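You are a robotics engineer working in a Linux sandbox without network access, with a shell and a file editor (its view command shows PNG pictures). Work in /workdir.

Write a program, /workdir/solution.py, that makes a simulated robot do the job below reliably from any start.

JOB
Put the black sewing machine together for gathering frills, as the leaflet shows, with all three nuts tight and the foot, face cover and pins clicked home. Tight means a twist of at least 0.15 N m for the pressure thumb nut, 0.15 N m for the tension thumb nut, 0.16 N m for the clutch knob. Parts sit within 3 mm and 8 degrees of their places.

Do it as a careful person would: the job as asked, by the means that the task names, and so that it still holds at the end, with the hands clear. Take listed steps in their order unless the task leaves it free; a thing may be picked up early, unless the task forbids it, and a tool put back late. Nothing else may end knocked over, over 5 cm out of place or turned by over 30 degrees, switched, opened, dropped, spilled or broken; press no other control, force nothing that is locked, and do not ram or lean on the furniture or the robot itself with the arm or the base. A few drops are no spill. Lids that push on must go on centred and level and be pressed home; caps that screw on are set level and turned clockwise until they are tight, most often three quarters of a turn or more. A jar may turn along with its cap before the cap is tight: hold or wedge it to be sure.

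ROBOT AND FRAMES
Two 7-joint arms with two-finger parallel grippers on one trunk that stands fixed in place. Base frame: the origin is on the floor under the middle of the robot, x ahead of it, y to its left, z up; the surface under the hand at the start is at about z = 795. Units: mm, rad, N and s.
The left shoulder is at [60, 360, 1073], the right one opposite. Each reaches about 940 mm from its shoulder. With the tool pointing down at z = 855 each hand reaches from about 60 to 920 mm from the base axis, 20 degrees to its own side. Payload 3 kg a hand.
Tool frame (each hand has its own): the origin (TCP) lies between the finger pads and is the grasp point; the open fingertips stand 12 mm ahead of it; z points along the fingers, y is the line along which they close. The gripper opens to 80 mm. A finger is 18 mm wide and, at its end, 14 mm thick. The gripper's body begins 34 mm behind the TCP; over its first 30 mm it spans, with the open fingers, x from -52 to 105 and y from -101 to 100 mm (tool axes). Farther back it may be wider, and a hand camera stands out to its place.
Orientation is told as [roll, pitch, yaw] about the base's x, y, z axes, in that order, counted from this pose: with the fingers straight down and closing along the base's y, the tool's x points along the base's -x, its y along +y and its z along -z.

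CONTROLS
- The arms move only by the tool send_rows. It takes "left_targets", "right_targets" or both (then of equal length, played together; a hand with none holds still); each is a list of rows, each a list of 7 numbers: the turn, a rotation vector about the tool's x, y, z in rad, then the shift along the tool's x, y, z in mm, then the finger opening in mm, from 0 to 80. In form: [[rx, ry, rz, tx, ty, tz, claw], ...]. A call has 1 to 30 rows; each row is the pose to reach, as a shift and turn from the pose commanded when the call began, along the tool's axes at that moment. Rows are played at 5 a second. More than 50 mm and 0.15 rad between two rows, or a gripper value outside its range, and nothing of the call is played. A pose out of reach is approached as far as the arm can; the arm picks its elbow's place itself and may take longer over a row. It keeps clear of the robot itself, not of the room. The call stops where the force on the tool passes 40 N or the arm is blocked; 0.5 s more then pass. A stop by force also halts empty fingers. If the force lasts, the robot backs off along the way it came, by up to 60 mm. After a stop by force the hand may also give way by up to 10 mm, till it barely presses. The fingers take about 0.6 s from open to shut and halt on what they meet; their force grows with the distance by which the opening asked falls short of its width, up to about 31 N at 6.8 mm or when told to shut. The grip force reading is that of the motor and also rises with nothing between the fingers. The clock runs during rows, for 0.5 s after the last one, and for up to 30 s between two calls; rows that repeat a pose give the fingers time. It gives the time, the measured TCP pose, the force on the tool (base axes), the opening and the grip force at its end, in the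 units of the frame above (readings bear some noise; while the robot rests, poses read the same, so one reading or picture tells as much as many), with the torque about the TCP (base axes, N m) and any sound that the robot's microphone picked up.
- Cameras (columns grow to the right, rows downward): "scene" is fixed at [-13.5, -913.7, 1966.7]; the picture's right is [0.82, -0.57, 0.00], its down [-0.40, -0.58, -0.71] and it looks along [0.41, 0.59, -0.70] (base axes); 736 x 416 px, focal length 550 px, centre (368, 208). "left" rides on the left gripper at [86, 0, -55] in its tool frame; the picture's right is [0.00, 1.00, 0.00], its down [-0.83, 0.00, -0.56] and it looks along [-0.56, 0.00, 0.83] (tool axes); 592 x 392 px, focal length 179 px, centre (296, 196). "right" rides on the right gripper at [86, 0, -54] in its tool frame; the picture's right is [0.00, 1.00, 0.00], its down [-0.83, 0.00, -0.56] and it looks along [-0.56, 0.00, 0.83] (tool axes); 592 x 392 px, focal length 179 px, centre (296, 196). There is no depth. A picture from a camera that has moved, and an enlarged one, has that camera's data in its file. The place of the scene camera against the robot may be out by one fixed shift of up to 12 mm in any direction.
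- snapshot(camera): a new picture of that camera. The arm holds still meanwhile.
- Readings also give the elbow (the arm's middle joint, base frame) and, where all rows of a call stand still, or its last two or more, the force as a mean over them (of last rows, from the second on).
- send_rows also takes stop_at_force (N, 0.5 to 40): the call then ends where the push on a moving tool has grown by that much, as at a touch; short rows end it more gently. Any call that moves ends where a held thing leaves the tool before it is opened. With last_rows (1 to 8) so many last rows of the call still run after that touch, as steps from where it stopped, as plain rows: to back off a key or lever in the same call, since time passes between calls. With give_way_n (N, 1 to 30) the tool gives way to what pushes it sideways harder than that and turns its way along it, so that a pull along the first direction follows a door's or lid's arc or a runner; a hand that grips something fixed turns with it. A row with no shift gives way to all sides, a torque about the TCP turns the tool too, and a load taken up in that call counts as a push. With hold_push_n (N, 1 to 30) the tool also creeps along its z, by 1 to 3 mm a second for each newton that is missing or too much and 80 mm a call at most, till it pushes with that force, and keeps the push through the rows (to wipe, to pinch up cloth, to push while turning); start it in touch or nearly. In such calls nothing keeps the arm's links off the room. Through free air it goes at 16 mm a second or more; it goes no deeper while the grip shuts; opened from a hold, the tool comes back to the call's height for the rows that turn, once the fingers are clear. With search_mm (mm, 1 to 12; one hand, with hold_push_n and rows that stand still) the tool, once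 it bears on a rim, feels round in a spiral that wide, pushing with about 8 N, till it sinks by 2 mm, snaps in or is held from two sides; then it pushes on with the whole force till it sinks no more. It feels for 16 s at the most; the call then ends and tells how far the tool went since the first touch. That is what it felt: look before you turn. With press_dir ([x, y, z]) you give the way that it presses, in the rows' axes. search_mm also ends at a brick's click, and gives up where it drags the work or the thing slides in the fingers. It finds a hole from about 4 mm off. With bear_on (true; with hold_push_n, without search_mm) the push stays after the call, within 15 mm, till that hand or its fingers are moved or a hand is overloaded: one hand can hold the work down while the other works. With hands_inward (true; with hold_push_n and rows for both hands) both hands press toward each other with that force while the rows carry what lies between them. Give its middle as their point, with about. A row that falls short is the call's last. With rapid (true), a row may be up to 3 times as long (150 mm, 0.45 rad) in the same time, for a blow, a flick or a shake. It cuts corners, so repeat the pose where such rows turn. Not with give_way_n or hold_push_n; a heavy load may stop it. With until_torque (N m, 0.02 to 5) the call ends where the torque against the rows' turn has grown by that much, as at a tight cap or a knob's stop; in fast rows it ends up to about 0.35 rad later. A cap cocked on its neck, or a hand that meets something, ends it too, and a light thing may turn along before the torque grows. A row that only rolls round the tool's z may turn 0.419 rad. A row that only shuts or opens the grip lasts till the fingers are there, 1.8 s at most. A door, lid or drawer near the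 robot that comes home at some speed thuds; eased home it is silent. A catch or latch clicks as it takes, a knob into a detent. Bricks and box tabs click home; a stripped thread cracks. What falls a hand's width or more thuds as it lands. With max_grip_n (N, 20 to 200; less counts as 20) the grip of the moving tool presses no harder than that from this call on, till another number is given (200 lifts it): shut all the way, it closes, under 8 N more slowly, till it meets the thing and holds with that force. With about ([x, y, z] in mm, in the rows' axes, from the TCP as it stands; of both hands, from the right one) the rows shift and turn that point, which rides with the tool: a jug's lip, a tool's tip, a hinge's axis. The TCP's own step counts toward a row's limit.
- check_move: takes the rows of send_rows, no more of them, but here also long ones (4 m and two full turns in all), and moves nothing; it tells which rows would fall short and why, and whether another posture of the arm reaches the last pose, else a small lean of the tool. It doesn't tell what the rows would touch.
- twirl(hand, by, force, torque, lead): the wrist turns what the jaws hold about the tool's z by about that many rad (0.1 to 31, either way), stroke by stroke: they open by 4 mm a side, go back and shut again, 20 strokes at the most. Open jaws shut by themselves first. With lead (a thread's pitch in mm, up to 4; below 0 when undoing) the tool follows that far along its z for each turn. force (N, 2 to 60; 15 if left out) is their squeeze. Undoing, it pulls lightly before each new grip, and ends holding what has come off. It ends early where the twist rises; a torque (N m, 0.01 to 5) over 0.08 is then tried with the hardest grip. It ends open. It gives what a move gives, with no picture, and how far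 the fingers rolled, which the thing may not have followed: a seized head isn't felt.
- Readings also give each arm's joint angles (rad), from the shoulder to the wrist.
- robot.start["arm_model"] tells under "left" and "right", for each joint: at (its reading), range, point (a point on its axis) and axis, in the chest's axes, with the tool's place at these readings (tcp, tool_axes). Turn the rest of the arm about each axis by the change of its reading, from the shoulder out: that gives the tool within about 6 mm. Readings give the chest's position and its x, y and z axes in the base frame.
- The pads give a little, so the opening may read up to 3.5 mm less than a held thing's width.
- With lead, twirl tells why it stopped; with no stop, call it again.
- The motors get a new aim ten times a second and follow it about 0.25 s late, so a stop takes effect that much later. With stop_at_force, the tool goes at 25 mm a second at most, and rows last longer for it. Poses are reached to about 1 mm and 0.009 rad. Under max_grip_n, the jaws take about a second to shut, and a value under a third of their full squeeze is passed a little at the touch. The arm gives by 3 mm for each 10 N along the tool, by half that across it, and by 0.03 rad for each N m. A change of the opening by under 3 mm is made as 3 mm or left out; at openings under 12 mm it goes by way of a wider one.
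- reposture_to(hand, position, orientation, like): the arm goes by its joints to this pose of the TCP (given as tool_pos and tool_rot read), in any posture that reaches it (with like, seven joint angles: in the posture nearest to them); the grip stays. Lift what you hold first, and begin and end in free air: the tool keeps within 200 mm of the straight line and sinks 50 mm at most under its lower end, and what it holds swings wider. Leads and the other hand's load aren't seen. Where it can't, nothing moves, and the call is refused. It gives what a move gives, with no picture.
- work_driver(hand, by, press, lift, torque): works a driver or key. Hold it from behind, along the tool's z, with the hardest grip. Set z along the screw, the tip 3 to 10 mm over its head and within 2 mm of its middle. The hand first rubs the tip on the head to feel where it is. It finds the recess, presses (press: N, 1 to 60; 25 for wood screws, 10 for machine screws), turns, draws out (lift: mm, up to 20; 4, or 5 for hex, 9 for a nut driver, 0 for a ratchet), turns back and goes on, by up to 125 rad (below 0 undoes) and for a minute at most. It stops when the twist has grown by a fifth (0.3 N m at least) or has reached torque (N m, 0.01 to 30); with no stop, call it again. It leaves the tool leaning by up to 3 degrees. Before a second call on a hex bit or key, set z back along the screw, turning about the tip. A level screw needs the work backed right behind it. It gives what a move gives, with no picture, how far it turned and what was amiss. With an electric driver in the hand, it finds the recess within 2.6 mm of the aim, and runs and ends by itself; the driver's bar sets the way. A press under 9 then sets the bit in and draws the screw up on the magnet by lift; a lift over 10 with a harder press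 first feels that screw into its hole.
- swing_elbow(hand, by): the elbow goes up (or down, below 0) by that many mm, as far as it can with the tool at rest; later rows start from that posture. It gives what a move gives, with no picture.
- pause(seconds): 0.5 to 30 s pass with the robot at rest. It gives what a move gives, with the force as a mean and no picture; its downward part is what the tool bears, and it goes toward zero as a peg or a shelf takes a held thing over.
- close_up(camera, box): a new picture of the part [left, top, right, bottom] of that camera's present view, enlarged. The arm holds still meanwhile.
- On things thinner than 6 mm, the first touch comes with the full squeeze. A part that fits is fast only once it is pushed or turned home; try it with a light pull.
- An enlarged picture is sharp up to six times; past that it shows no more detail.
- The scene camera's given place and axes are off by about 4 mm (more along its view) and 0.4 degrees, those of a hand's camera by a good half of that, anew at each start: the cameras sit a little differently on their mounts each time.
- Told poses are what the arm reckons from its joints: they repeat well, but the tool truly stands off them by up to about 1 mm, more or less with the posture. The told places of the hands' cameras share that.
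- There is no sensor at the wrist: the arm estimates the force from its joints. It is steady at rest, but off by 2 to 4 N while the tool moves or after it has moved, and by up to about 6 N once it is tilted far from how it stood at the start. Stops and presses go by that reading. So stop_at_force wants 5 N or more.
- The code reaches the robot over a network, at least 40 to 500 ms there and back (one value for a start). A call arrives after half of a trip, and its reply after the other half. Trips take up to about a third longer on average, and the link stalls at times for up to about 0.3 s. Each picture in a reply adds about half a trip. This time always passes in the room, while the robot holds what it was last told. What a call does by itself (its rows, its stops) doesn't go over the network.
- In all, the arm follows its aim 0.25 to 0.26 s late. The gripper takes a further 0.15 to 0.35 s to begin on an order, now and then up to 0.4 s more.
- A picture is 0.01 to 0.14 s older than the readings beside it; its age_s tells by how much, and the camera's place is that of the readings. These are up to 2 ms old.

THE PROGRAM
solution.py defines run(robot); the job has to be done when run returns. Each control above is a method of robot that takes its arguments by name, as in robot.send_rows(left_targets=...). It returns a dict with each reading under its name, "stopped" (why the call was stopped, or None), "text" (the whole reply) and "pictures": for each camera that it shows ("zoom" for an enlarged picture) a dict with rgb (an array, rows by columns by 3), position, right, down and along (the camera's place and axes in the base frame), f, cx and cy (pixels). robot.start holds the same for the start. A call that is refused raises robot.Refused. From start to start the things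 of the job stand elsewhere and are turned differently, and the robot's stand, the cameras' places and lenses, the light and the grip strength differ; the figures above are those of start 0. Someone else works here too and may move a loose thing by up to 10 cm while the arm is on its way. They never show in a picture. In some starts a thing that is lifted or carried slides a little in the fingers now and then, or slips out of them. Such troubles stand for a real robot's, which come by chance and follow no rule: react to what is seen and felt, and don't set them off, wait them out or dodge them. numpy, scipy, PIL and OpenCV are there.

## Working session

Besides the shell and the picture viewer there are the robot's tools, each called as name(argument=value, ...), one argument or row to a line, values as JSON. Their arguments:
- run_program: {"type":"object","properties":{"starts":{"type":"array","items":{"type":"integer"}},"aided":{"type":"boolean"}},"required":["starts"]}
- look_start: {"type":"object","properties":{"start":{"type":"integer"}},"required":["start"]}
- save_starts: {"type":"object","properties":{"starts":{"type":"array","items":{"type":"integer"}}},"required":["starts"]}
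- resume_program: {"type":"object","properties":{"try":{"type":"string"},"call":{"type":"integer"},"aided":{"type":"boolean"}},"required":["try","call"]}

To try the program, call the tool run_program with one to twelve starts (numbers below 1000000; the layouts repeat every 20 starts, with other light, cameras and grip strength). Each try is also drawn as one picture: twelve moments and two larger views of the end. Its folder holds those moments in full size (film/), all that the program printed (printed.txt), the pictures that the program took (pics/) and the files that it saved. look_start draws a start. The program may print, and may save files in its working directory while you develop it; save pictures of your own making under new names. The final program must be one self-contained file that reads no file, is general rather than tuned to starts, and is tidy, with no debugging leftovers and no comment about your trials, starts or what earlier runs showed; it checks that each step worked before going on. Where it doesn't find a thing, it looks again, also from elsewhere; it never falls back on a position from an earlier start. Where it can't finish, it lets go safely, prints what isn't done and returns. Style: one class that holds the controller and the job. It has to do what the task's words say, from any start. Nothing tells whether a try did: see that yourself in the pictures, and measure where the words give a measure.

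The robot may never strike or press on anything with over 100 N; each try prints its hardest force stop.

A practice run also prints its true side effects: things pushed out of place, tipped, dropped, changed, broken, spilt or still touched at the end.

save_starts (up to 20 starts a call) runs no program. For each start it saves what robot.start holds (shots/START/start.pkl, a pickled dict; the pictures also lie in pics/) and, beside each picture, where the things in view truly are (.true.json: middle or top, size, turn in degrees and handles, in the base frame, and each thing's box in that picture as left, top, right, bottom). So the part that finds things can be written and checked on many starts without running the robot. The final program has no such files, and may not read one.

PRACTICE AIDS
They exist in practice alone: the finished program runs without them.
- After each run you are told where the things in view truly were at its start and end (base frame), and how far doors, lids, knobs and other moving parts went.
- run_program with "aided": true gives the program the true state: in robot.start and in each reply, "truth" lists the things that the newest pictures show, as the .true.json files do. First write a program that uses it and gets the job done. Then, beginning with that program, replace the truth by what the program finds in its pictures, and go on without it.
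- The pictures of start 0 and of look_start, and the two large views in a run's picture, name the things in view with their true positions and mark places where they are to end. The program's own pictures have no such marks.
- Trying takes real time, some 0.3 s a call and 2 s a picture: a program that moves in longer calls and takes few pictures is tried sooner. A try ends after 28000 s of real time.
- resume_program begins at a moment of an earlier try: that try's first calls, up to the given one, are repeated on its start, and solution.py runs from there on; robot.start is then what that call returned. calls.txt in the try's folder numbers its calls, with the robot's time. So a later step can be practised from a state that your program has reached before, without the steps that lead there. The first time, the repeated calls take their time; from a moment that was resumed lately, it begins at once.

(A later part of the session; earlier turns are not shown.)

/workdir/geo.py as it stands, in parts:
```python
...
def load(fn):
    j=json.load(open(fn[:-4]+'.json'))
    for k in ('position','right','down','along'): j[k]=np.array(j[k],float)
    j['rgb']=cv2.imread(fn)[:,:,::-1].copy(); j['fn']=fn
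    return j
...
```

```bash
cd /workdir; cat src/f_plan.py; cat t_plan.py; cat devjob.py harness.py solution.py fake.py; cat build.sh last.sh
```

```text
    # ---------------------------------------------------------------- choosing how to carry a part

    def open_width(self, name):
        return min(80.0, STEPS[name]["width"] + 14)

    def plan_pick(self, hand, name, hold, pose):
        """How the hand gets this hold on the part if it stands at the pose: cost, way and posture."""
        turns = range(0, 360, KINDS[NAMES[name]].get("period", 30))
        back = shift(z=HOVER) if hold[2, 2] < -0.8 else pose @ shift(-45, 0, 45) @ inv(pose)
        ways = [[back @ pose @ turn(Z, angle) @ hold, pose @ turn(Z, angle) @ hold] for angle in turns]
        on_bed = pose[2, 3] > self.machine[2, 3] - 5
        return self.choose(hand, ways, self.open_width(name), [name, "room", "tray"] + ["machine"] * bool(on_bed))

    def plan_fit(self, hand, name, hold, skip=()):
        """How the hand takes the part to its seat with this hold: cost, way and posture."""
        step = STEPS[name]
        seat, ways = self.machine @ step["seat"], []
        for roll in step.get("rolls", ALL_ROUND):
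            home = seat @ shift(z=step.get("ends", 0)) @ turn(Z, roll) @ hold
            if name == "foot":
                ways.append([seat @ shift(-70, 0, 25) @ hold, seat @ shift(-45, 0, 2) @ hold, seat @ shift(-7, 0, 0) @ hold])
            else:
                stroke = [home @ turn(Z, angle) for angle in (85, 170)] * step.get("screw", False)
                ways.append([shift(*seat[:3, 2] * (step["meets"] + 45)) @ home, home, *stroke])
        return self.choose(hand, ways, step["width"] + 6, ["machine", name, *self.done, *skip], need=0)

    def free_spots(self, name):
        """Places on the table where the part has room, the middle between the arms first."""
        places = plane(self.machine @ shift(0, -60, TABLE), (225, 500), 25).reshape(-1, 3)
        radius = np.hypot(*KINDS[NAMES[name]]["size"][:2])
        room = self.box_gap(places[:, None] + 5 * Z, radius, self.obstacles([name, "room"]))
        cost = np.linalg.norm(places[:, :2] - (430, 0), axis=1) + 6 * np.maximum(0, 70 - room)
        cost[(room < 25) | (apply(inv(self.machine), places)[:, 0] < radius - 240)] = np.inf
        spots = []
        for k in np.argsort(cost)[:np.isfinite(cost).sum()]:
            if len(spots) < 10 and all(np.linalg.norm(places[k] - spot) > 60 for spot in spots):
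                spots.append(places[k])
        return [shift(*spot) for spot in spots]

    def lifts(self, name):
        """Holds that serve to take the part elsewhere, in groups from the upright to the most leaning."""
        tip = KINDS[NAMES[name]]["tip"]
        groups = [[grasp(tip)]]
        for lean in (15, 30, 45):
            low = tip + 9 * np.sin(np.radians(lean)) * (tip < 9)
            groups.append([grasp(low, side * lean) for side in (1, -1) if side * lean < 40])
        if name == "cover":
            return [[turn(Z, angle) @ hold for hold in group for angle in range(0, 180, 30)] for group in groups]
        if name in ("plate", "foot"):
            groups += [[shift(z=tip) @ turn(X, side) @ shift(z=-tip) @ hold for hold in group for side in (-10, 10)]
                       for group in groups]
        return groups

    def plan(self, name):
        """The hand and hold that take the part on, and the spot where it is to be taken anew, if it must be."""
        pose = self.parts[name]["pose"]
        takers = [(self.plan_fit(hand, name, hold)[0] + self.doubt[hand], hand, hold)
                  for hand in HANDS for hold in STEPS[name]["grasps"]]
        takers = sorted((taker for taker in takers if np.isfinite(taker[0])), key=cheapest)
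        if not takers:
            raise RuntimeError(f"no arm reaches the seat of the {name}")
        fair = takers[0][0] + 7
        best = min(((cost + self.plan_pick(hand, name, hold, pose)[0], hand, hold, None)
                    for cost, hand, hold in takers), key=cheapest)
        if best[0] < fair:
            return best[1:]
        givers = []
        for k, group in enumerate(self.lifts(name)):
            givers += [(self.plan_pick(hand, name, hold, pose)[0] + self.doubt[hand] + k / 2, hand, hold)
                       for hand in HANDS for hold in group]
            if min(givers, key=cheapest)[0] < 7:
                break
        spots = [self.machine @ spot for spot in BED_SPOTS] * (name == "foot") + [
            spot @ turn(Z, yaw) for spot in self.free_spots(name)
            for yaw in range(0, KINDS[NAMES[name]].get("period", 1), 45)]
        for cost, giver, lift in sorted(givers, key=cheapest)[:2]:
            for spot in spots if cost < best[0] - takers[0][0] else ():
                there = self.plan_pick(giver, name, lift, spot)[0]
                if np.isfinite(there):
                    onward = min(fit + self.plan_pick(hand, name, hold, spot)[0] for fit, hand, hold in takers[:4])
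                    best = min(best, (cost + there / 2 + onward, giver, lift, spot), key=cheapest)
                    if there / 2 + onward < fair:
                        return best[1:]
        if not np.isfinite(best[0]):
            raise RuntimeError(f"no arm can take the {name} to its seat")
        return best[1:]
"""Offline planning test on all layouts."""
from devjob import *
from fake import Fake
from truth import truth
import glob,sys
NM={'bobbin case':'case','wound bobbin':'bobbin','bobbin cover plate':'plate','gathering foot':'foot','face cover':'cover','tension disc':'disc','short spring':'short_spring','tension thumb nut':'tension_nut','long spring':'long_spring','pressure thumb nut':'pressure_nut','spoked hand wheel':'wheel','clutch washer':'washer','spool felt':'felt','cotton reel':'reel'}
M=pickle.load(open('M.pkl','rb')); M[8]=(489.5,420.8,0); M[9]=(440,-30,0)
def world(k,cls=SewingMachineJob):
    F=Fake(k); J=cls(F); J.doubt=dict(left=0,right=0)
    for h in HANDS: J.now=F.set(h,PARK,0)
    maps=[f for f in sorted(glob.glob('runs/*/map.pkl')) if int(f.split('start')[1].split('/')[0])%20==k]
    if maps: J.__dict__.update(pickle.load(open(maps[-1],'rb'))); J.set_furniture()
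    else:
        J.machine=shift(M[k][0],M[k][1],800.3); J.set_furniture(); p=J.machine@shift(190,-400,TABLE)
        J.fixed['leaflet']=[box((0, 40), (-216, 216), (0, 308), p @ LEAFLET_SLOPE),box((130, 300), (-216, 216), (0, 200), p)]
        for t in truth(k):
            kind=NM[t['name']]; P=shift(*t['centre'][:2],t['foot_top_z'][0])@turn(Z,t['yaw'])
            if kind=='foot': P=P@turn(Z,90)@shift(8.3,0,0)
            J.note(dict(kind=kind,pose=P,score=1))
    J.place_tray(); return J
if __name__=='__main__':
  for k in map(int,sys.argv[1:]):
    J=world(k); out=[]; t=time.time()
    for n in STEPS:
        if n in J.parts:
          try:
            h,hold,spot=J.plan(n); s=h[0]+('%d'%np.degrees(np.arccos(-hold[2,2])) if spot is not None else '')
            if spot is not None:
                J.parts[n]['pose']=spot; h,hold,sp2=J.plan(n); s+='>'+h[0]+('!!' if sp2 is not None else '')
            out.append(f"{n[:4]}:{s}{J.plan_fit(h,n,hold)[0]:.0f}") if '>' in s or J.plan_fit(h,n,hold)[0]>5 else 0
          except RuntimeError as e: out.append(f'**{e}**')
        J.done.append(n); J.parts[n]=dict(kind=NAMES[n],pose=J.machine@STEPS[n]['seat'],score=9)
    print(k,J.machine[:2,3].round(),' '.join(out),round(time.time()-t),flush=True)
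"""Practice wrapper: logs views and state."""
from job import *
from harness import *
import sys
class Dev(SewingMachineJob):
    def shoot(s,hand,point,span):
        v=super().shoot(hand,point,span)
        f=sys._getframe(1); tags=[]
        while f and len(tags)<3: tags.append(f.f_code.co_name); f=f.f_back
        pickle.dump(dict({k:x for k,x in v.items() if k!='rgb'},n=s.robot.n,tags=tags,point=np.array(point),span=span,tool=s.tool(hand),machine=s.machine,doing=getattr(s,'doing',None),held=dict(getattr(s,'held',{}))),open('views.log','ab'))
        return v
def views(run):
    import glob,cv2
    d=glob.glob(f'/workdir/runs/{run}')[0]; f=open(d+'/views.log','rb'); out=[]; fs=sorted(glob.glob(d+'/pics/*zoom.png'),key=lambda f:int(f.split('/')[-1].split('_')[0]))
    while True:
        try: v=pickle.load(f)
        except EOFError: return out
        v['fn']=fs[len(out)] if len(out)<len(fs) else None; out.append(v)
def rgb(v):
    if 'rgb' not in v: v['rgb']=cv2.imread(v['fn'])[:,:,::-1].astype(np.float32)
    return v
def state(J): return {k:getattr(J,k) for k in('machine','mount','bias','fixed','parts')}
"""Practice harness: logs calls, keeps checkpoints."""
import pickle, json, os, time, numpy as np
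np.set_printoptions(precision=2,suppress=True,linewidth=190)
class Proxy:
    def __init__(s,robot,n=0,verbose=True):
        s._r=robot; s.n=n; s.start=robot.start; s.Refused=robot.Refused; s.job=None; s.verbose=verbose
    def __getattr__(s,name):
        f=getattr(s._r,name)
        def g(**kw):
            try: r=f(**kw)
            except s.Refused as e:
                print('   REFUSED',name,e); raise
            s.n+=1
            if 'left_tool_pos' in r: pickle.dump((s.n,name,kw,{k:v for k,v in r.items() if k not in('pictures','truth','arm_model')}),open('log.pkl','ab'))
            if s.verbose and 'left_tool_pos' in r and name not in('snapshot','close_up') and (s.verbose>1 or r['stopped'] or 'heard' in r or 'out of reach' in r['text'] or name!='reposture_to' and (len(kw)>1 or 'mean force' in r['text'])):
                hs=[kw['hand']] if 'hand' in kw else [h for h in('left','right') if h+'_targets' in kw]
                for h in hs:
                    p=np.array(r[h+'_tool_pos'])
                    if s.job is not None and s.job.machine is not None: p=np.linalg.inv(s.job.machine)[:3]@np.r_[p,1]
                    o={k:(np.round(v,2).tolist() if k!='hand' else v) for k,v in kw.items() if k not in('left_targets','right_targets','hand','position','orientation','like')}
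                    dq=f" dq={np.abs(np.array(kw['like'])-r[h+'_joint angles']).max():.2f}" if 'like' in kw else ''
                    print(f"  #{s.n} {r['time']} {name[:6]} {h[0]} p={p.round(1).tolist()} F={r[h+'_ft_force']} M={np.linalg.norm(r[h+'_moment']):.2f} o={r[h+'_opening']}/{r[h+'_gripper_force']}{dq}",'STOP' if r['stopped'] else '',*o.values(), ('q='+str(np.round(r[h+'_joint angles'],2).tolist())) if s.verbose>1 else '')
                for l in r['text'].split('\n'):
                    if l and 'changed by as much' not in l and not l.startswith(('time','left_','right_','chest','left joints','right joints','stops so far','hardest press')): print('      >>',l.replace('the commanded pose now lies on the row\'s line, as far along as the tool got','').replace('the force on the tool changed by as much as was asked','force'))
            return r
        return g
def checkpoint(J,tag):
    d={k:v for k,v in J.__dict__.items() if k not in('robot',)}
    d['now']={k:v for k,v in d['now'].items() if k!='pictures'}
    pickle.dump((J.robot.n,d),open(f'state_{tag}.pkl','wb')); print(f'== CHECKPOINT {tag} call {J.robot.n}')
def begin(cls,robot,verbose=True):
    if robot.start.get('time',1)<0.01:
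        P=Proxy(robot,0,verbose); J=cls(P); J.resumed=None
    else:
        import glob
        best=None
        for f in sorted(glob.glob('/workdir/runs/*/state_*.pkl'))[::-1]:
            try: n_,d_=pickle.load(open(f,'rb'))
            except Exception: continue
            dt=robot.start['time']-d_['now']['time']
            dq=max(np.abs(np.array(robot.start[h+'_joint angles'])-d_['now'][h+'_joint angles']).max() for h in('left','right'))
            e=dq*100+abs(dt)
            if best is None or e<best[0]-1e-9: best=(e,f,n_,d_)
            if e<0.1: break
        _,fn,n,d=best; print('resumed',fn,best[0])
        J=cls.__new__(cls); J.__dict__.update(d); P=J.robot=Proxy(robot,n,verbose); J.resumed=fn.split('state_')[1][:-4]
        if 'left_tool_pos' in robot.start: J.now=robot.start
    P.job=J
    return J
import sys; sys.path.append('/workdir')
from devjob import *
def run(robot):
    J=begin(Dev,robot,0)
    J.find_machine(); J.calibrate(); J.find_leaflet()
    J.shoot('right',apply(J.fixed['leaflet'][0][0],(0,0,0)),330)
    J.survey()
    pickle.dump(state(J),open('map.pkl','wb'))
    print(J.machine[:3,3].round(1),J.now['time'],J.robot.n,'missing',[n for n in NAMES if n not in J.parts and n[:3]!='pin'],'low',{n:round(float(p['score']),2) for n,p in J.parts.items() if p['score']<0.6})
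"""A kinematic stand-in for the robot, to try the planner offline."""
from job import *
import pickle,copy
class Fake:
    class Refused(Exception): pass
    def __init__(s,k):
        s.start=pickle.load(open(f'/workdir/shots/{k%20}/start.pkl','rb')); s.now=dict(s.start); s.J=SewingMachineJob(s); s.calls=0
    def set(s,h,q,dt):
        P=s.J.links(h,q)[0,7]@s.J.arms[h]['tool']; s.calls+=1
        s.now=dict(s.now); s.now.update({h+'_joint angles':list(q),h+'_tool_pos':list(P[:3,3]),h+'_tool_rot':roll_pitch_yaw(P@DOWN),'time':round(s.now['time']+dt,1),'stopped':None}); s.J.now=s.now; return s.now
    def reposture_to(s,hand,position,orientation,like): return s.set(hand,np.array(like),1+np.abs(np.array(like)-s.J.joints(hand)).max()*1.3)
    def send_rows(s,**k):
        h='left' if 'left_targets' in k else 'right'; P=s.J.tool(h); q=s.J.joints(h)
        for r in k[h+'_targets']: q=s.J.solve(h,P@twist(r[:6]),q,4)[0][0]
        s.now=dict(s.now); s.now[h+'_opening']=r[6]
        return s.set(h,q,0.8+0.2*len(k[h+'_targets']))
    def close_up(s,camera,box):
        p=dict(s.start['pictures'][camera]); C=s.J.tool(camera)@s.J.lens[camera]
        p.update(position=C[:3,3],right=C[:3,0],down=C[:3,1],along=C[:3,2]); return dict(pictures=dict(zoom=p))
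cat src/[a-z]_*.py > job.py
d=$(ls -d /workdir/runs/* | tail -1); echo $d; cat $d/printed.txt; date
```

View /workdir/start0/pics/000_scene.png

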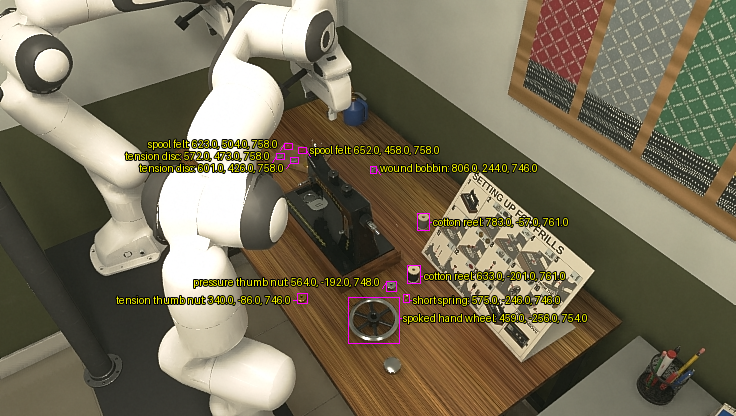

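```bash
cd /workdir; ls v | tail -80; ls runs | tail -30; cat mech.py | head -120
```

```text
a.png
b.png
leaf.png
left_0.png
left_12.png
left_18.png
left_6.png
right_0.png
right_12.png
right_18.png
right_6.png
s0.png
s1.png
s2.png
s3.png
scene_0.png
scene_12.png
scene_18.png
scene_6.png
010_start0
011_start0
012_start0
012_start1
012_start2
012_start3
012_start4
012_start5
013_start0
014_start0
015_start0
015_start20
015_start40
015_start60
016_start0
016_start20
016_start40
016_start60
017_start100
017_start101
017_start102
017_start103
017_start107
017_start108
017_start109
017_start111
018_start120
018_start124
018_start125
018_start128
from job import *
from harness import *
T0=dict(case=(321,368,740,0),bobbin=(806,244,740,0),plate=(397,456,740,64),foot=(351,225,740,-128),face=(443,362,740,-9),
  disc1=(601,426,756,0),disc2=(572,473,756,0),short=(575,-246,740,0),tnut=(340,-86,740,0),long=(678,174,740,0),pnut=(564,-192,740,0),
  wheel=(459,-256,740,0),washer=(630,379,756,0),knob=(422,-389,740,0),felt1=(652,458,756,0),felt2=(623,504,756,0),reel1=(633,-201,740,0),reel2=(783,-57,740,0),
  pin1=(672,420,757,0),pin2=(691,391,757,0))
SZ=dict(case=(15.3,15.3,11),bobbin=(10,10,12),plate=(33.5,31.5,14),foot=(16,16,32),face=(61,22,23),disc1=(13,13,4),disc2=(13,13,4),short=(8,8,12),tnut=(13,13,13),long=(6.5,6.5,19),
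  pnut=(12,12,16),wheel=(65,65,27),washer=(15.5,15.5,4),knob=(22,22,17),felt1=(14,14,4),felt2=(14,14,4),reel1=(15.5,15.5,42),reel2=(15.5,15.5,42),pin1=(5,5,60),pin2=(5,5,60))
PARK=np.array([0,-0.9,0,2.2,0,1.8,0])
SEEN=set()
class Mech(SewingMachineJob):
    def setup(s):
        s.machine=shift(539.65,70.3,800.3); s.fixed+=[box(*b,s.machine) for b in MACHINE+ROOM]
        s.fixed.append(box((0,6),(-213,213),(0,305),shift(705,-348,740)@turn(Z,-3)@turn(Y,29)))
        s.fixed.append(box((-95,95),(-60,60),(0,8),shift(630,440,740)@turn(Z,-58)))
        for n,(x,y,z,a) in T0.items(): s.put(n,shift(x,y,z)@turn(Z,a))
    def put(s,n,pose):
        a,b,h=SZ[n]; s.things[n]=dict(pose=pose,boxes=[box((-a,a),(-b,b),(0,h),pose)])
    def grasp(s,tip,tilt=0): return shift(0,0,tip)@turn(Y,-tilt)@DOWN@shift(0,0,-12)
    def park(s,h): s.travel(h,PARK)
    def zoom(s,h,X,size):
        c=s.tool(h)@CAM; d=apply(inv(c),X); u,v=296+179.4*d[0]/d[2],196+179.4*d[1]/d[2]
        hh=min(196,max(32.7,179.4*size/2/d[2])); w=hh*592/392
        u=np.clip(u,w,592-w); v=np.clip(v,hh,392-hh)
        print('   pic',s.robot.n+1)
        r=s.robot.close_up(camera=h,box=[float(u-w),float(v-hh),float(u+w),float(v+hh)])
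        tr=r.get('truth',[]); tr=tr['things'] if isinstance(tr,dict) else tr
        for t in tr:
            p=apply(inv(s.machine),t['centre'])
            key=(t['name'],tuple(t['centre']),t['tilt'],t['yaw'])
            if key in SEEN: continue
            SEEN.add(key)
            if abs(p[0])<130 and abs(p[1])<300 and p[2]>-30: print('      TRUTH',t['name'],p.round(1),t['size'],t['yaw'],t['tilt'],np.array(t['foot_top_z'])-800.3)
        return r['pictures']['zoom']
    def move(s,h,pose,*a,**k):
        ok=super().move(h,pose,*a,**k); e=untwist(inv(pose)@s.tool(h)); return ok
    def inhand(s,h,size=60,z=10): s.zoom(h,apply(s.tool(h),(0,0,z)),size)
    def pick(s,h,n,G,width,angles=range(0,360,30),up=80,force=None):
        P=s.things[n]['pose']
        ways=[[shift(z=up)@P@turn(Z,a)@G,P@turn(Z,a)@G] for a in angles]
        claw=min(80,width+14)
        c,way,q=s.choose(h,ways,claw,skip=[n],need=-3); print('PICK',n,c,q)
        s.grip(h,claw); s.travel(h,q); s.move(h,shift(z=12)@way[1]); s.move(h,way[1],step=4,stop_at_force=8)
        s.grip(h,0,**({'max_grip_n':force} if force else {})); s.held=inv(way[1])@P
        a,b,hh=SZ[n]; r=min(a,b); 
        s.load[h]=np.array([[*apply(s.held,(x,0,hh/2)),max(r,hh/2)] for x in (-(a-r),0,a-r)]); del s.things[n]
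        s.move(h,shift(z=10)@way[1],step=5); s.move(h,way[0])
    def bring(s,h,seat,G,angles,back):
        S=s.machine@seat
        ways=[[S@shift(z=back)@turn(Z,a)@G,S@turn(Z,a)@G] for a in angles]
        l=s.load[h]; s.load[h]=np.zeros((0,4))
        c,way,q=s.choose(h,ways,need=-100); s.load[h]=l; print('BRING',c,q)
        s.travel(h,q); s.axis=S[:3,2]; s.home=way[1]; s.away=way[0]
    def push(s,h,f=20,n=10,**o): s.still(h,n,hold_push_n=f,press_dir=[float(x) for x in -s.tool(h)[:3,:3].T@s.axis],**o)
    def at(s,d): return shift(*(s.axis*d))@s.home
    def down(s,h,d,step=1.5,force=10): 
        ok=s.move(h,s.at(d),step=step,stop_at_force=force); print('   depth',s.depth(h)); return ok
    def depth(s,h): return round(float((s.tool(h)[:3,3]-s.home[:3,3])@s.axis),2)
    def release(s,h,by=5):
        s.grip(h,min(80,s.now[h+'_opening']+by)); s.load[h]=np.zeros((0,4))
        s.move(h,shift(*(s.axis*10))@s.tool(h),step=5); s.move(h,s.away)
    def still(s,h,n=3,**o): 
        s.call('send_rows',**{h+'_targets':[[0,0,0,0,0,0,s.claw[h]]]*n},**o); print('   depth',s.depth(h))
CAM=shift(86,0,-55); CAM[:3,:3]=np.array([[0,1,0],[-.827,0,-.562],[-.562,0,.827]]).T
FRONT=turn(Y,-90); LEFT=turn(X,-90)@turn(Z,90); RIGHT=turn(X,90)@turn(Z,90)
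```

View /workdir/v/leaf.png

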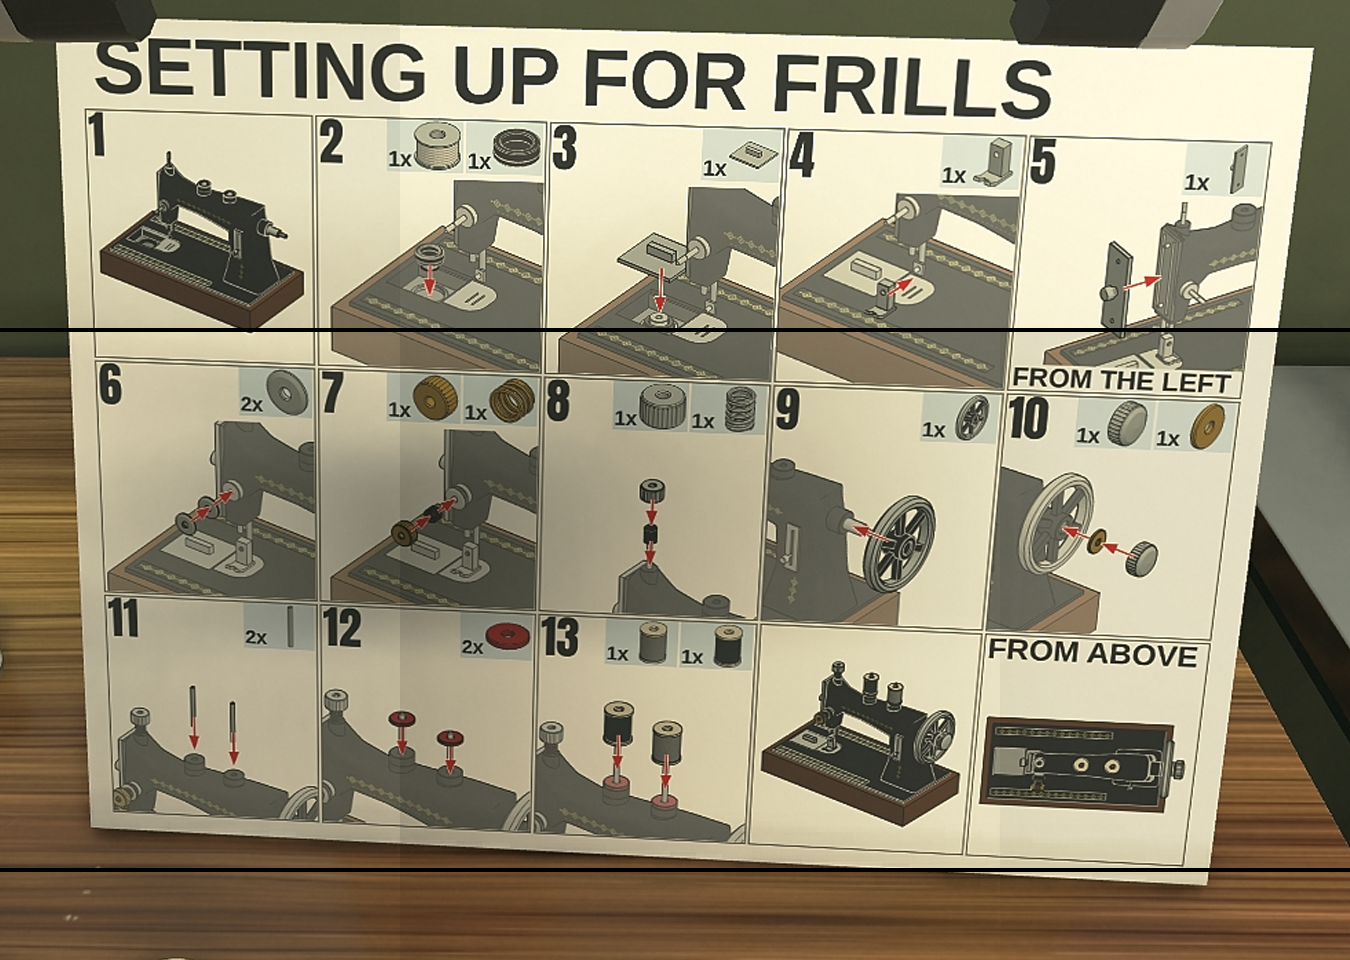

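```bash
cd /workdir; cat t_p6.py t_p4.py; cat v8.py; cat truth.py; cat runs/016_start0/printed.txt | head -70
```

```text
from t_p4 import *
def broad(J,n,N=4000,top=150):
    P=J.parts[n]['pose']; K=KINDS[NAMES[n]]; rg=np.random.default_rng(0)
    a=np.c_[rg.uniform(0,360,N),rg.uniform(-55,35,N),rg.uniform(-30,30,N)]
    tip=max(K['tip'],K['size'][2]-6)
    T=np.array([P@turn(Z,y)@shift(z=tip)@turn(X,lx)@grasp(0,ly) for y,ly,lx in a])
    g=np.minimum(J.box_gap(*J.hand_balls('left',T,J.open_width(n),load=False),J.obstacles([n,'room','tray'])),J.box_gap(*J.hand_balls('left',T,fingers=False),J.obstacles()))
    out=[]
    for h in HANDS:
        ok=[i for i in np.where(g>0)[0] if J.in_reach(h,[T[i]])][:top]; lo,hi=J.arms[h]['limits']
        for i in ok:
            seeds=np.array([0,0.8,0,1.0,0,1.5,-0.8])+rg.uniform(-1,1,(24,7))*(1,0.8,2.5,0.5,2.8,1.2,2.6)
            q,good=J.solve(h,T[i],seeds); q=q[good]
            if len(q):
                gg=J.gap(h,q,False); gg[np.minimum(q-lo,hi-q).min(1)<0.04]=-99; out.append((round(gg.max()),h[0],round(g[i]),a[i].round().tolist(),q[gg.argmax()].round(1).tolist()))
    out.sort(key=lambda o:-o[0]); print(len(out)); 
    for o in out[:2]+[o for o in out if abs(o[3][2])<10][:1]: print('   ',*o,flush=True)
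for a in sys.argv[1:]:
    k,n=a.split(':'); J=world(int(k)); print(k,n,apply(inv(J.machine),J.parts[n]['pose'][:3,3]),end=' '); broad(J,n)
from t_plan import *
def stage(J,name):
    for n in STEPS:
        if n==name: break
        J.done.append(n); J.parts[n]=dict(kind=NAMES[n],pose=J.machine@STEPS[n]['seat'],score=9)
if __name__=='__main__':
  for a in sys.argv[1:]:
    k,n=a.split(':'); J=world(int(k)); stage(J,n); P=J.parts[n]['pose']; print(k,n,apply(inv(J.machine),P[:3,3]),P[:2,3])
    tip=KINDS[NAMES[n]]['tip']
    for lean in (0,15,30,-15,-30,-45,-60):
        hold=grasp(tip+9*np.sin(np.radians(abs(lean)))*(tip<9),lean); o=[]
        for a in range(0,360,30):
            w=[shift(z=HOVER)@P@turn(Z,a)@hold,P@turn(Z,a)@hold]; g=J.hand_gap('left',w,J.open_width(n),[n,'room','tray'])
            r=[h for h in HANDS if J.in_reach(h,w)]
            o.append('g' if g<2 else 'r' if not r else '/'.join(f"{h[0]}{J.posture(h,w,True)[1]:.0f}".replace('inf','-') for h in r))
        print('   ',lean,*o,flush=True)
from devjob import *
from geo import save,sheet,gam
from fake import Fake
import glob,sys
J=SewingMachineJob(Fake(0))
def overlay(v,kind,pose,span=None,size=260):
    r=span or max(KINDS[kind]['size'][:2])*1.25+8; c=project(v,apply(pose,(0,0,KINDS[kind]['edges'][0][0,2]))); h=r/J.blotch(v,pose); k=size/2/h
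    A=np.array([[k,0,size/2-k*c[0]],[0,k,size/2-k*c[1]]]); im=gam(np.clip(cv2.warpAffine(rgb(v)['rgb'],A,(size,size),flags=cv2.INTER_CUBIC),0,255),0.8).copy()
    for p in project(v,apply(pose,np.vstack(KINDS[kind]['edges'])[:,:3])): cv2.circle(im,tuple(np.round(A@[*p,1]).astype(int).tolist()),1,(255,0,255),-1)
    return im
if __name__=='__main__':
  ims=[];lab=[]
  for d in sorted(glob.glob('runs/'+sys.argv[1]+'*')):
    try: S=pickle.load(open(d+'/map.pkl','rb'))
    except Exception: continue
    V=views(d[5:])
    for n in sys.argv[2:]:
        p=S['parts'][n]; Z_=[v for v in V if v['span']==170 and (np.abs(project(v,p['pose'][:3,3])-(296,196))<120).all()]
        s,pose,v=max([(*J.settle(rgb(v),p['kind'],p['pose']),v) for v in Z_],key=lambda a:a[0])
        ims.append(overlay(v,p['kind'],pose)); lab.append(f"{d[-3:]} {s:.2f}")
  save('v/a.png',sheet(ims,6,lab))
import json,glob,numpy as np,pickle
def truth(s):
    T={}
    for f in glob.glob(f'/workdir/shots/{s}/pics/*.true.json'):
        d=json.load(open(f)); d=d['things'] if isinstance(d,dict) else d
        for t in d: T[(t['name'],tuple(t['centre']))]=t
    return list(T.values())
PICK foot 2.7610807362924286 [ 0.28 -0.11  0.18  2.95  0.07  0.31 -0.27]
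  #2 4.3 send_r l p=[-92.2, 413.8, 431.3] F=[0.1, -0.1, 0.1] M=0.07 o=28.5/0.1  
  #5 9.8 send_r l p=[-181.0, 149.1, -32.4] F=[-0.8, -1.1, 0.2] M=0.09 o=28.5/0.0  8 
  #6 11.6 send_r l p=[-181.0, 149.2, -32.3] F=[-1.2, -1.0, -0.1] M=0.07 o=13.3/30.9  
BRING 3.1478330705049125 [ 0.13  0.    0.16  2.66 -0.    0.48  0.11]
  #11 19.6 send_r l p=[-75.5, 171.4, 27.4] F=[-0.7, 0.3, 5.2] M=0.36 o=13.3/30.6  10 
   depth -0.6
  #12 21.3 send_r l p=[-75.6, 171.5, 27.5] F=[0.9, -0.3, -0.6] M=0.33 o=25.5/0.0  
  #17 30.9 send_r r p=[-231.0, -430.2, 513.0] F=[-1.0, -0.3, -2.0] M=0.22 o=26.2/0.0  
7.823518082042005 [ 1.94  1.08 -0.94  1.69 -0.2   0.6   1.72] [60.01 30.01 15.49 -6.62  1.42]
  #20 39.8 send_r r p=[-88.0, 174.5, 22.7] F=[-1.8, -3.1, 1.9] M=0.34 o=26.2/0.1  10 
  #21 41.4 send_r r p=[-88.0, 174.4, 22.6] F=[-1.6, -3.0, 2.3] M=0.32 o=12.9/30.8  
   pic 25
      TRUTH gathering foot [-27.6  77.7  15.7] [18.0, 32.0, 32.0] -90.0 90 [-0.3 31.7]
  #26 48.6 send_r r p=[-21.6, 77.1, 22.3] F=[-0.8, -3.0, 1.9] M=0.26 o=12.9/30.9  10 
   depth 0.15
   pic 27
      TRUTH gathering foot [-17.6  76.7  15.7] [18.0, 32.0, 32.0] -90.0 90 [-0.3 31.7]
  #28 50.4 send_r r p=[-21.8, 77.3, 22.4] F=[-1.0, -2.9, 2.4] M=0.24 o=22.0/0.0  
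  #30 53.3 send_r r p=[-46.0, 77.1, 23.7] F=[-1.9, -3.4, 1.7] M=0.32 o=80.2/0.1  
   pic 31
      TRUTH gathering foot [-17.6  76.7  15.7] [18.0, 32.0, 32.0] -91.0 90 [-0.3 31.7]
  #33 59.3 send_r r p=[-29.1, 125.4, 22.8] F=[-3.2, -3.8, 2.9] M=0.03 o=80.2/0.0 STOP 10 
   depth 11.15
   pic 34
      TRUTH gathering foot [-16.6  76.7  15.7] [18.0, 32.0, 32.0] -91.0 90 [-0.3 31.7]
  #35 63.5 send_r r p=[-27.4, 126.5, 22.8] F=[-25.3, -7.0, 2.5] M=1.15 o=80.2/0.1  26 [-0.62, 0.0, 0.79] 
   depth 9.45
   pic 37
      TRUTH gathering foot [-16.6  76.7  15.7] [18.0, 32.0, 32.0] -90.0 90 [-0.3 31.7]
  #44 82.5 send_r l p=[-35.9, 369.7, 399.1] F=[-0.4, -0.4, -1.1] M=0.49 o=25.5/0.1  
  #58 119.2 send_r l p=[-74.8, 0.5, 399.7] F=[-0.8, -1.1, -1.3] M=0.46 o=25.5/0.1  
   REFUSED reposture_to it found no way there; nothing moved
  #71 156.1 send_r l p=[51.1, 0.0, 399.3] F=[0.1, 0.0, -0.3] M=0.15 o=25.5/0.1  
  #78 172.7 send_r l p=[-133.2, 98.2, 399.7] F=[-0.6, 1.5, 1.1] M=0.16 o=25.5/0.0  
  #85 190.0 send_r l p=[-136.5, 71.4, 399.7] F=[-0.8, 0.0, -1.1] M=0.17 o=25.5/0.1  
  #96 215.6 send_r r p=[68.0, -400.0, 399.8] F=[0.0, -0.2, -0.5] M=0.12 o=80.2/0.0  
  #104 234.3 send_r r p=[-95.8, -274.1, 399.9] F=[0.6, -1.1, -0.8] M=0.21 o=80.2/0.1  
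  #110 247.2 send_r r p=[18.9, -379.1, 399.6] F=[-0.7, -0.7, -2.8] M=0.30 o=80.2/0.0  
  #118 266.4 send_r r p=[-114.8, -506.0, 399.5] F=[-0.2, 0.0, 0.5] M=0.27 o=80.2/0.1  
  #124 283.6 send_r r p=[98.1, -453.5, 399.7] F=[-0.7, -0.4, -0.4] M=0.20 o=80.2/0.0  
```

```bash
cd /workdir; grep -h -A4 " twirl " runs/01[345]*/printed.txt | cut -c1-330 | head -40; echo; grep -h -B6 -A6 "left the tool" runs/015_start20/printed.txt | cut -c1-220 | head -30; grep -h -B1 -A1 "snap" runs/015_start0/printed.txt | cut -c1-200 | head; python3 - <<'E'
import pickle,glob
for f in glob.glob('/workdir/runs/015_start0/log.pkl'):
    f=open(f,'rb')
    while True:
        try: n,name,kw,r=pickle.load(f)
        except EOFError: break
        if name=='twirl': print({k:v for k,v in r.items() if not k.startswith(('left','right','text','chest'))})
E
```

```text
  #114 203.4 twirl r p=[-71.3, 73.0, 117.6] F=[6.0, -2.1, -0.4] M=0.15 o=40.8/0.0  6.3 15 0.25 1.0 
      >> fingers rolled: 6.301
      >> strokes: 3
6.35
   pic 115
  #116 232.3 twirl r p=[-70.4, 72.7, 117.7] F=[5.6, -2.0, -0.6] M=0.15 o=40.8/0.0  6.3 15 0.25 1.0 
      >> fingers rolled: 6.301
      >> strokes: 3
5.45
   pic 117
  #118 262.1 twirl r p=[-69.8, 72.9, 117.8] F=[5.7, -1.3, -0.8] M=0.26 o=40.8/0.1  6.3 15 0.25 1.0 
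      >> fingers rolled: 6.301
      >> strokes: 3
4.75
   pic 119
```

```bash
cd /workdir; python3 - <<'E'
import pickle,glob
for fn in sorted(glob.glob('/workdir/runs/*/log.pkl')):
    f=open(fn,'rb'); k=0
    while True:
        try: n,name,kw,r=pickle.load(f)
        except Exception: break
        if (name=='twirl' and r.get('fingers rolled',0)<kw['by']-0.2) or 'heard' in r or (r['stopped'] and 'changed by' not in r['stopped']):
            k+=1
            if k<4: print(fn[14:26],n,name,{k:v for k,v in r.items() if not k.startswith(('left','right','text','chest','pictures','stops so','hardest'))})
E
grep -l "left the tool" runs/*/printed.txt; grep -h -B7 -A3 "left the tool" runs/*/printed.txt | cut -c1-200 | head -24
```

```text
016_start20/ 69 send_rows {'stopped': 'stopped in row 3 (right hand): the held thing left the tool; the commanded pose is now the measured one', 'time': 108.9, 'stopped in row 3 (right hand)': 'the held thing left the tool; the commanded pose is now the measured one'}
016_start20/ 108 twirl {'stopped': None, 'time': 228.6, 'fingers rolled': 18.5, 'strokes': 7}
016_start20/ 110 twirl {'stopped': None, 'time': 291.6, 'fingers rolled': 15.533, 'strokes': 6}
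016_start40/ 5 reposture_to {'stopped': 'stopped (left hand): the force on the tool passed its limit at 40 N (the readings are from after the stop); the commanded pose is now the measured one', 'time': 10.9, 'the left forearm leant on something, up to 24 N': '', 'stopped (left hand)': 'the force on the tool passed its limit at 40 N (the readings are from after the stop); the commanded pose is now the measured one'}
016_start60/ 48 twirl {'stopped': None, 'time': 210.5, 'fingers rolled': 16.93, 'strokes': 6}
017_start108 41 reposture_to {'stopped': 'stopped (left hand): the force on the tool passed its limit at 40 N (the readings are from after the stop); the commanded pose is now the measured one', 'time': 69.0, 'stopped (left hand)': 'the force on the tool passed its limit at 40 N (the readings are from after the stop); the commanded pose is now the measured one'}
runs/016_start20/printed.txt
      TRUTH tension disc [-37.6  72.7 116.7] [26.0, 26.0, 4.0] 90.0 90 [103.7 130.7]
      TRUTH tension disc [-33.6  72.7 116.7] [26.0, 26.0, 4.0] 90.0 90 [ 99.7 134.7]
PICK short 5.084777975190773 [-0.29  0.4   0.48  2.29 -0.37  0.52 -1.09]
  #63 99.2 send_r r p=[-231.6, -430.2, 513.0] F=[-0.6, 0.7, -1.6] M=0.18 o=30.2/0.1  
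  #66 104.9 send_r r p=[34.8, -316.9, -46.2] F=[-1.3, -0.4, -0.1] M=0.16 o=30.2/0.1  8 
  #67 106.4 send_r r p=[34.8, -317.0, -46.3] F=[-1.4, -0.3, 0.0] M=0.16 o=15.1/31.4  
  #69 108.9 send_r r p=[35.6, -317.5, 24.6] F=[-0.7, -0.2, -0.4] M=0.18 o=0.0/23.5 STOP 
      >> stopped in row 3 (right hand): the held thing left the tool; the commanded pose is now the measured one
   pic 70
BRING 6.738105023398699 [ 0.7   0.64  0.57  2.12 -2.07  1.67 -0.55]
   pic 82
```

```bash
cd /workdir; python3 - <<'E'
import pickle,glob
for fn in ['runs/016_start20/log.pkl','runs/016_start60/log.pkl']:
    f=open(fn,'rb'); k=0
    while True:
        try: n,name,kw,r=pickle.load(f)
        except Exception: break
        if name=='twirl': print(n,kw,[l for l in r['text'].split('\n') if not l.startswith(('left','right','chest'))])
E
grep -h -i "snap\|heard" runs/*/printed.txt | head -5; ls runs/016_start20
```

```text
108 {'hand': 'right', 'by': 18.8, 'force': 15, 'torque': 0.25, 'lead': 1.0} ['time: 228.6', 'fingers rolled: 18.5', 'strokes: 7']
110 {'hand': 'right', 'by': 18.8, 'force': 15, 'torque': 0.25, 'lead': 1.0} ['time: 291.6', 'fingers rolled: 15.533', 'strokes: 6']
46 {'hand': 'right', 'by': 18.8, 'force': 15, 'torque': 0.25, 'lead': 1.0} ['time: 142.8', 'fingers rolled: 18.797', 'strokes: 7']
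48 {'hand': 'right', 'by': 18.8, 'force': 15, 'torque': 0.25, 'lead': 1.0} ['time: 210.5', 'fingers rolled: 16.93', 'strokes: 6']
snap 4.252694845199585
snap 2.909414768218994
snap 4.82224440574646
snap 4.421903371810913
snap 2.9177086353302
calls.txt
film
film.png
log.pkl
pics
printed.txt
solution.py
```

```bash
cd /workdir; python3 - <<'E'
import pickle,glob
for fn in ['runs/016_start60/log.pkl']:
    f=open(fn,'rb'); k=0
    while True:
        try: n,name,kw,r=pickle.load(f)
        except Exception: break
        if name=='twirl' and n==48: print(r['text']); print(r.keys())
for fn in sorted(glob.glob('runs/*/log.pkl')):
    f=open(fn,'rb')
    while True:
        try: n,name,kw,r=pickle.load(f)
        except Exception: break
        if 'snap' in r['text']: print(fn,[l for l in r['text'].split('\n') if 'snap' in l],[k for k in r if 'snap' in str(r[k])]);break
E
grep -h  "snap" runs/*/printed.txt | grep -v "^snap" | head -5
```

```text
time: 210.5
left_tool_pos: [308.6, 360.0, 1313.4]
left_tool_rot: [0.002, -0.042, -0.002]
left_ft_force: [-0.9, -1.2, -0.4]
left_mean force: [-0.77, -1.24, -0.44]
left_moment: [0.05, -0.1, 0.08]
left_opening: 80.1
left_gripper_force: 0.0
left_joint angles: [0.002, -0.899, 0.0, 2.199, -0.002, 1.799, 0.0]
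left_elbow: [-136.1, 359.9, 1334.0]
right_tool_pos: [539.9, -162.6, 946.5]
right_tool_rot: [-1.581, 0.389, -3.138]
right_ft_force: [-0.7, -0.2, 3.7]
right_mean force: [-0.67, -0.23, 2.61]
right_moment: [-0.31, -0.18, 0.21]
right_opening: 62.3
right_gripper_force: 0.0
right_joint angles: [-0.26, 0.412, 0.244, 2.285, 1.494, 1.511, 1.641]
right_elbow: [258.0, -391.8, 1330.0]
chest position: [0.1, -0.0, 1073.0]
chest axes: [[1.0, 0.0, 0.0], [0.0, 1.0, 0.0], [0.0, 0.0, 1.0]]
fingers rolled: 16.93
strokes: 6
dict_keys(['stopped', 'text', 'time', 'left_tool_pos', 'left_tool_rot', 'left_ft_force', 'left_mean force', 'left_moment', 'left_opening', 'left_gripper_force', 'left_joint angles', 'left_elbow', 'right_tool_pos', 'right_tool_rot', 'right_ft_force', 'right_mean force', 'right_moment', 'right_opening', 'right_gripper_force', 'right_joint angles', 'right_elbow', 'chest position', 'chest axes', 'fingers rolled', 'strokes'])
      KEYS {'left_mean force': [-6.03, 23.88, 4.76], 'right_mean force': [-0.46, -0.05, -0.1], 'heard': 'snap'}
      >> heard: snap
heard: snap
      >> heard: snap
      >> heard: snap
```

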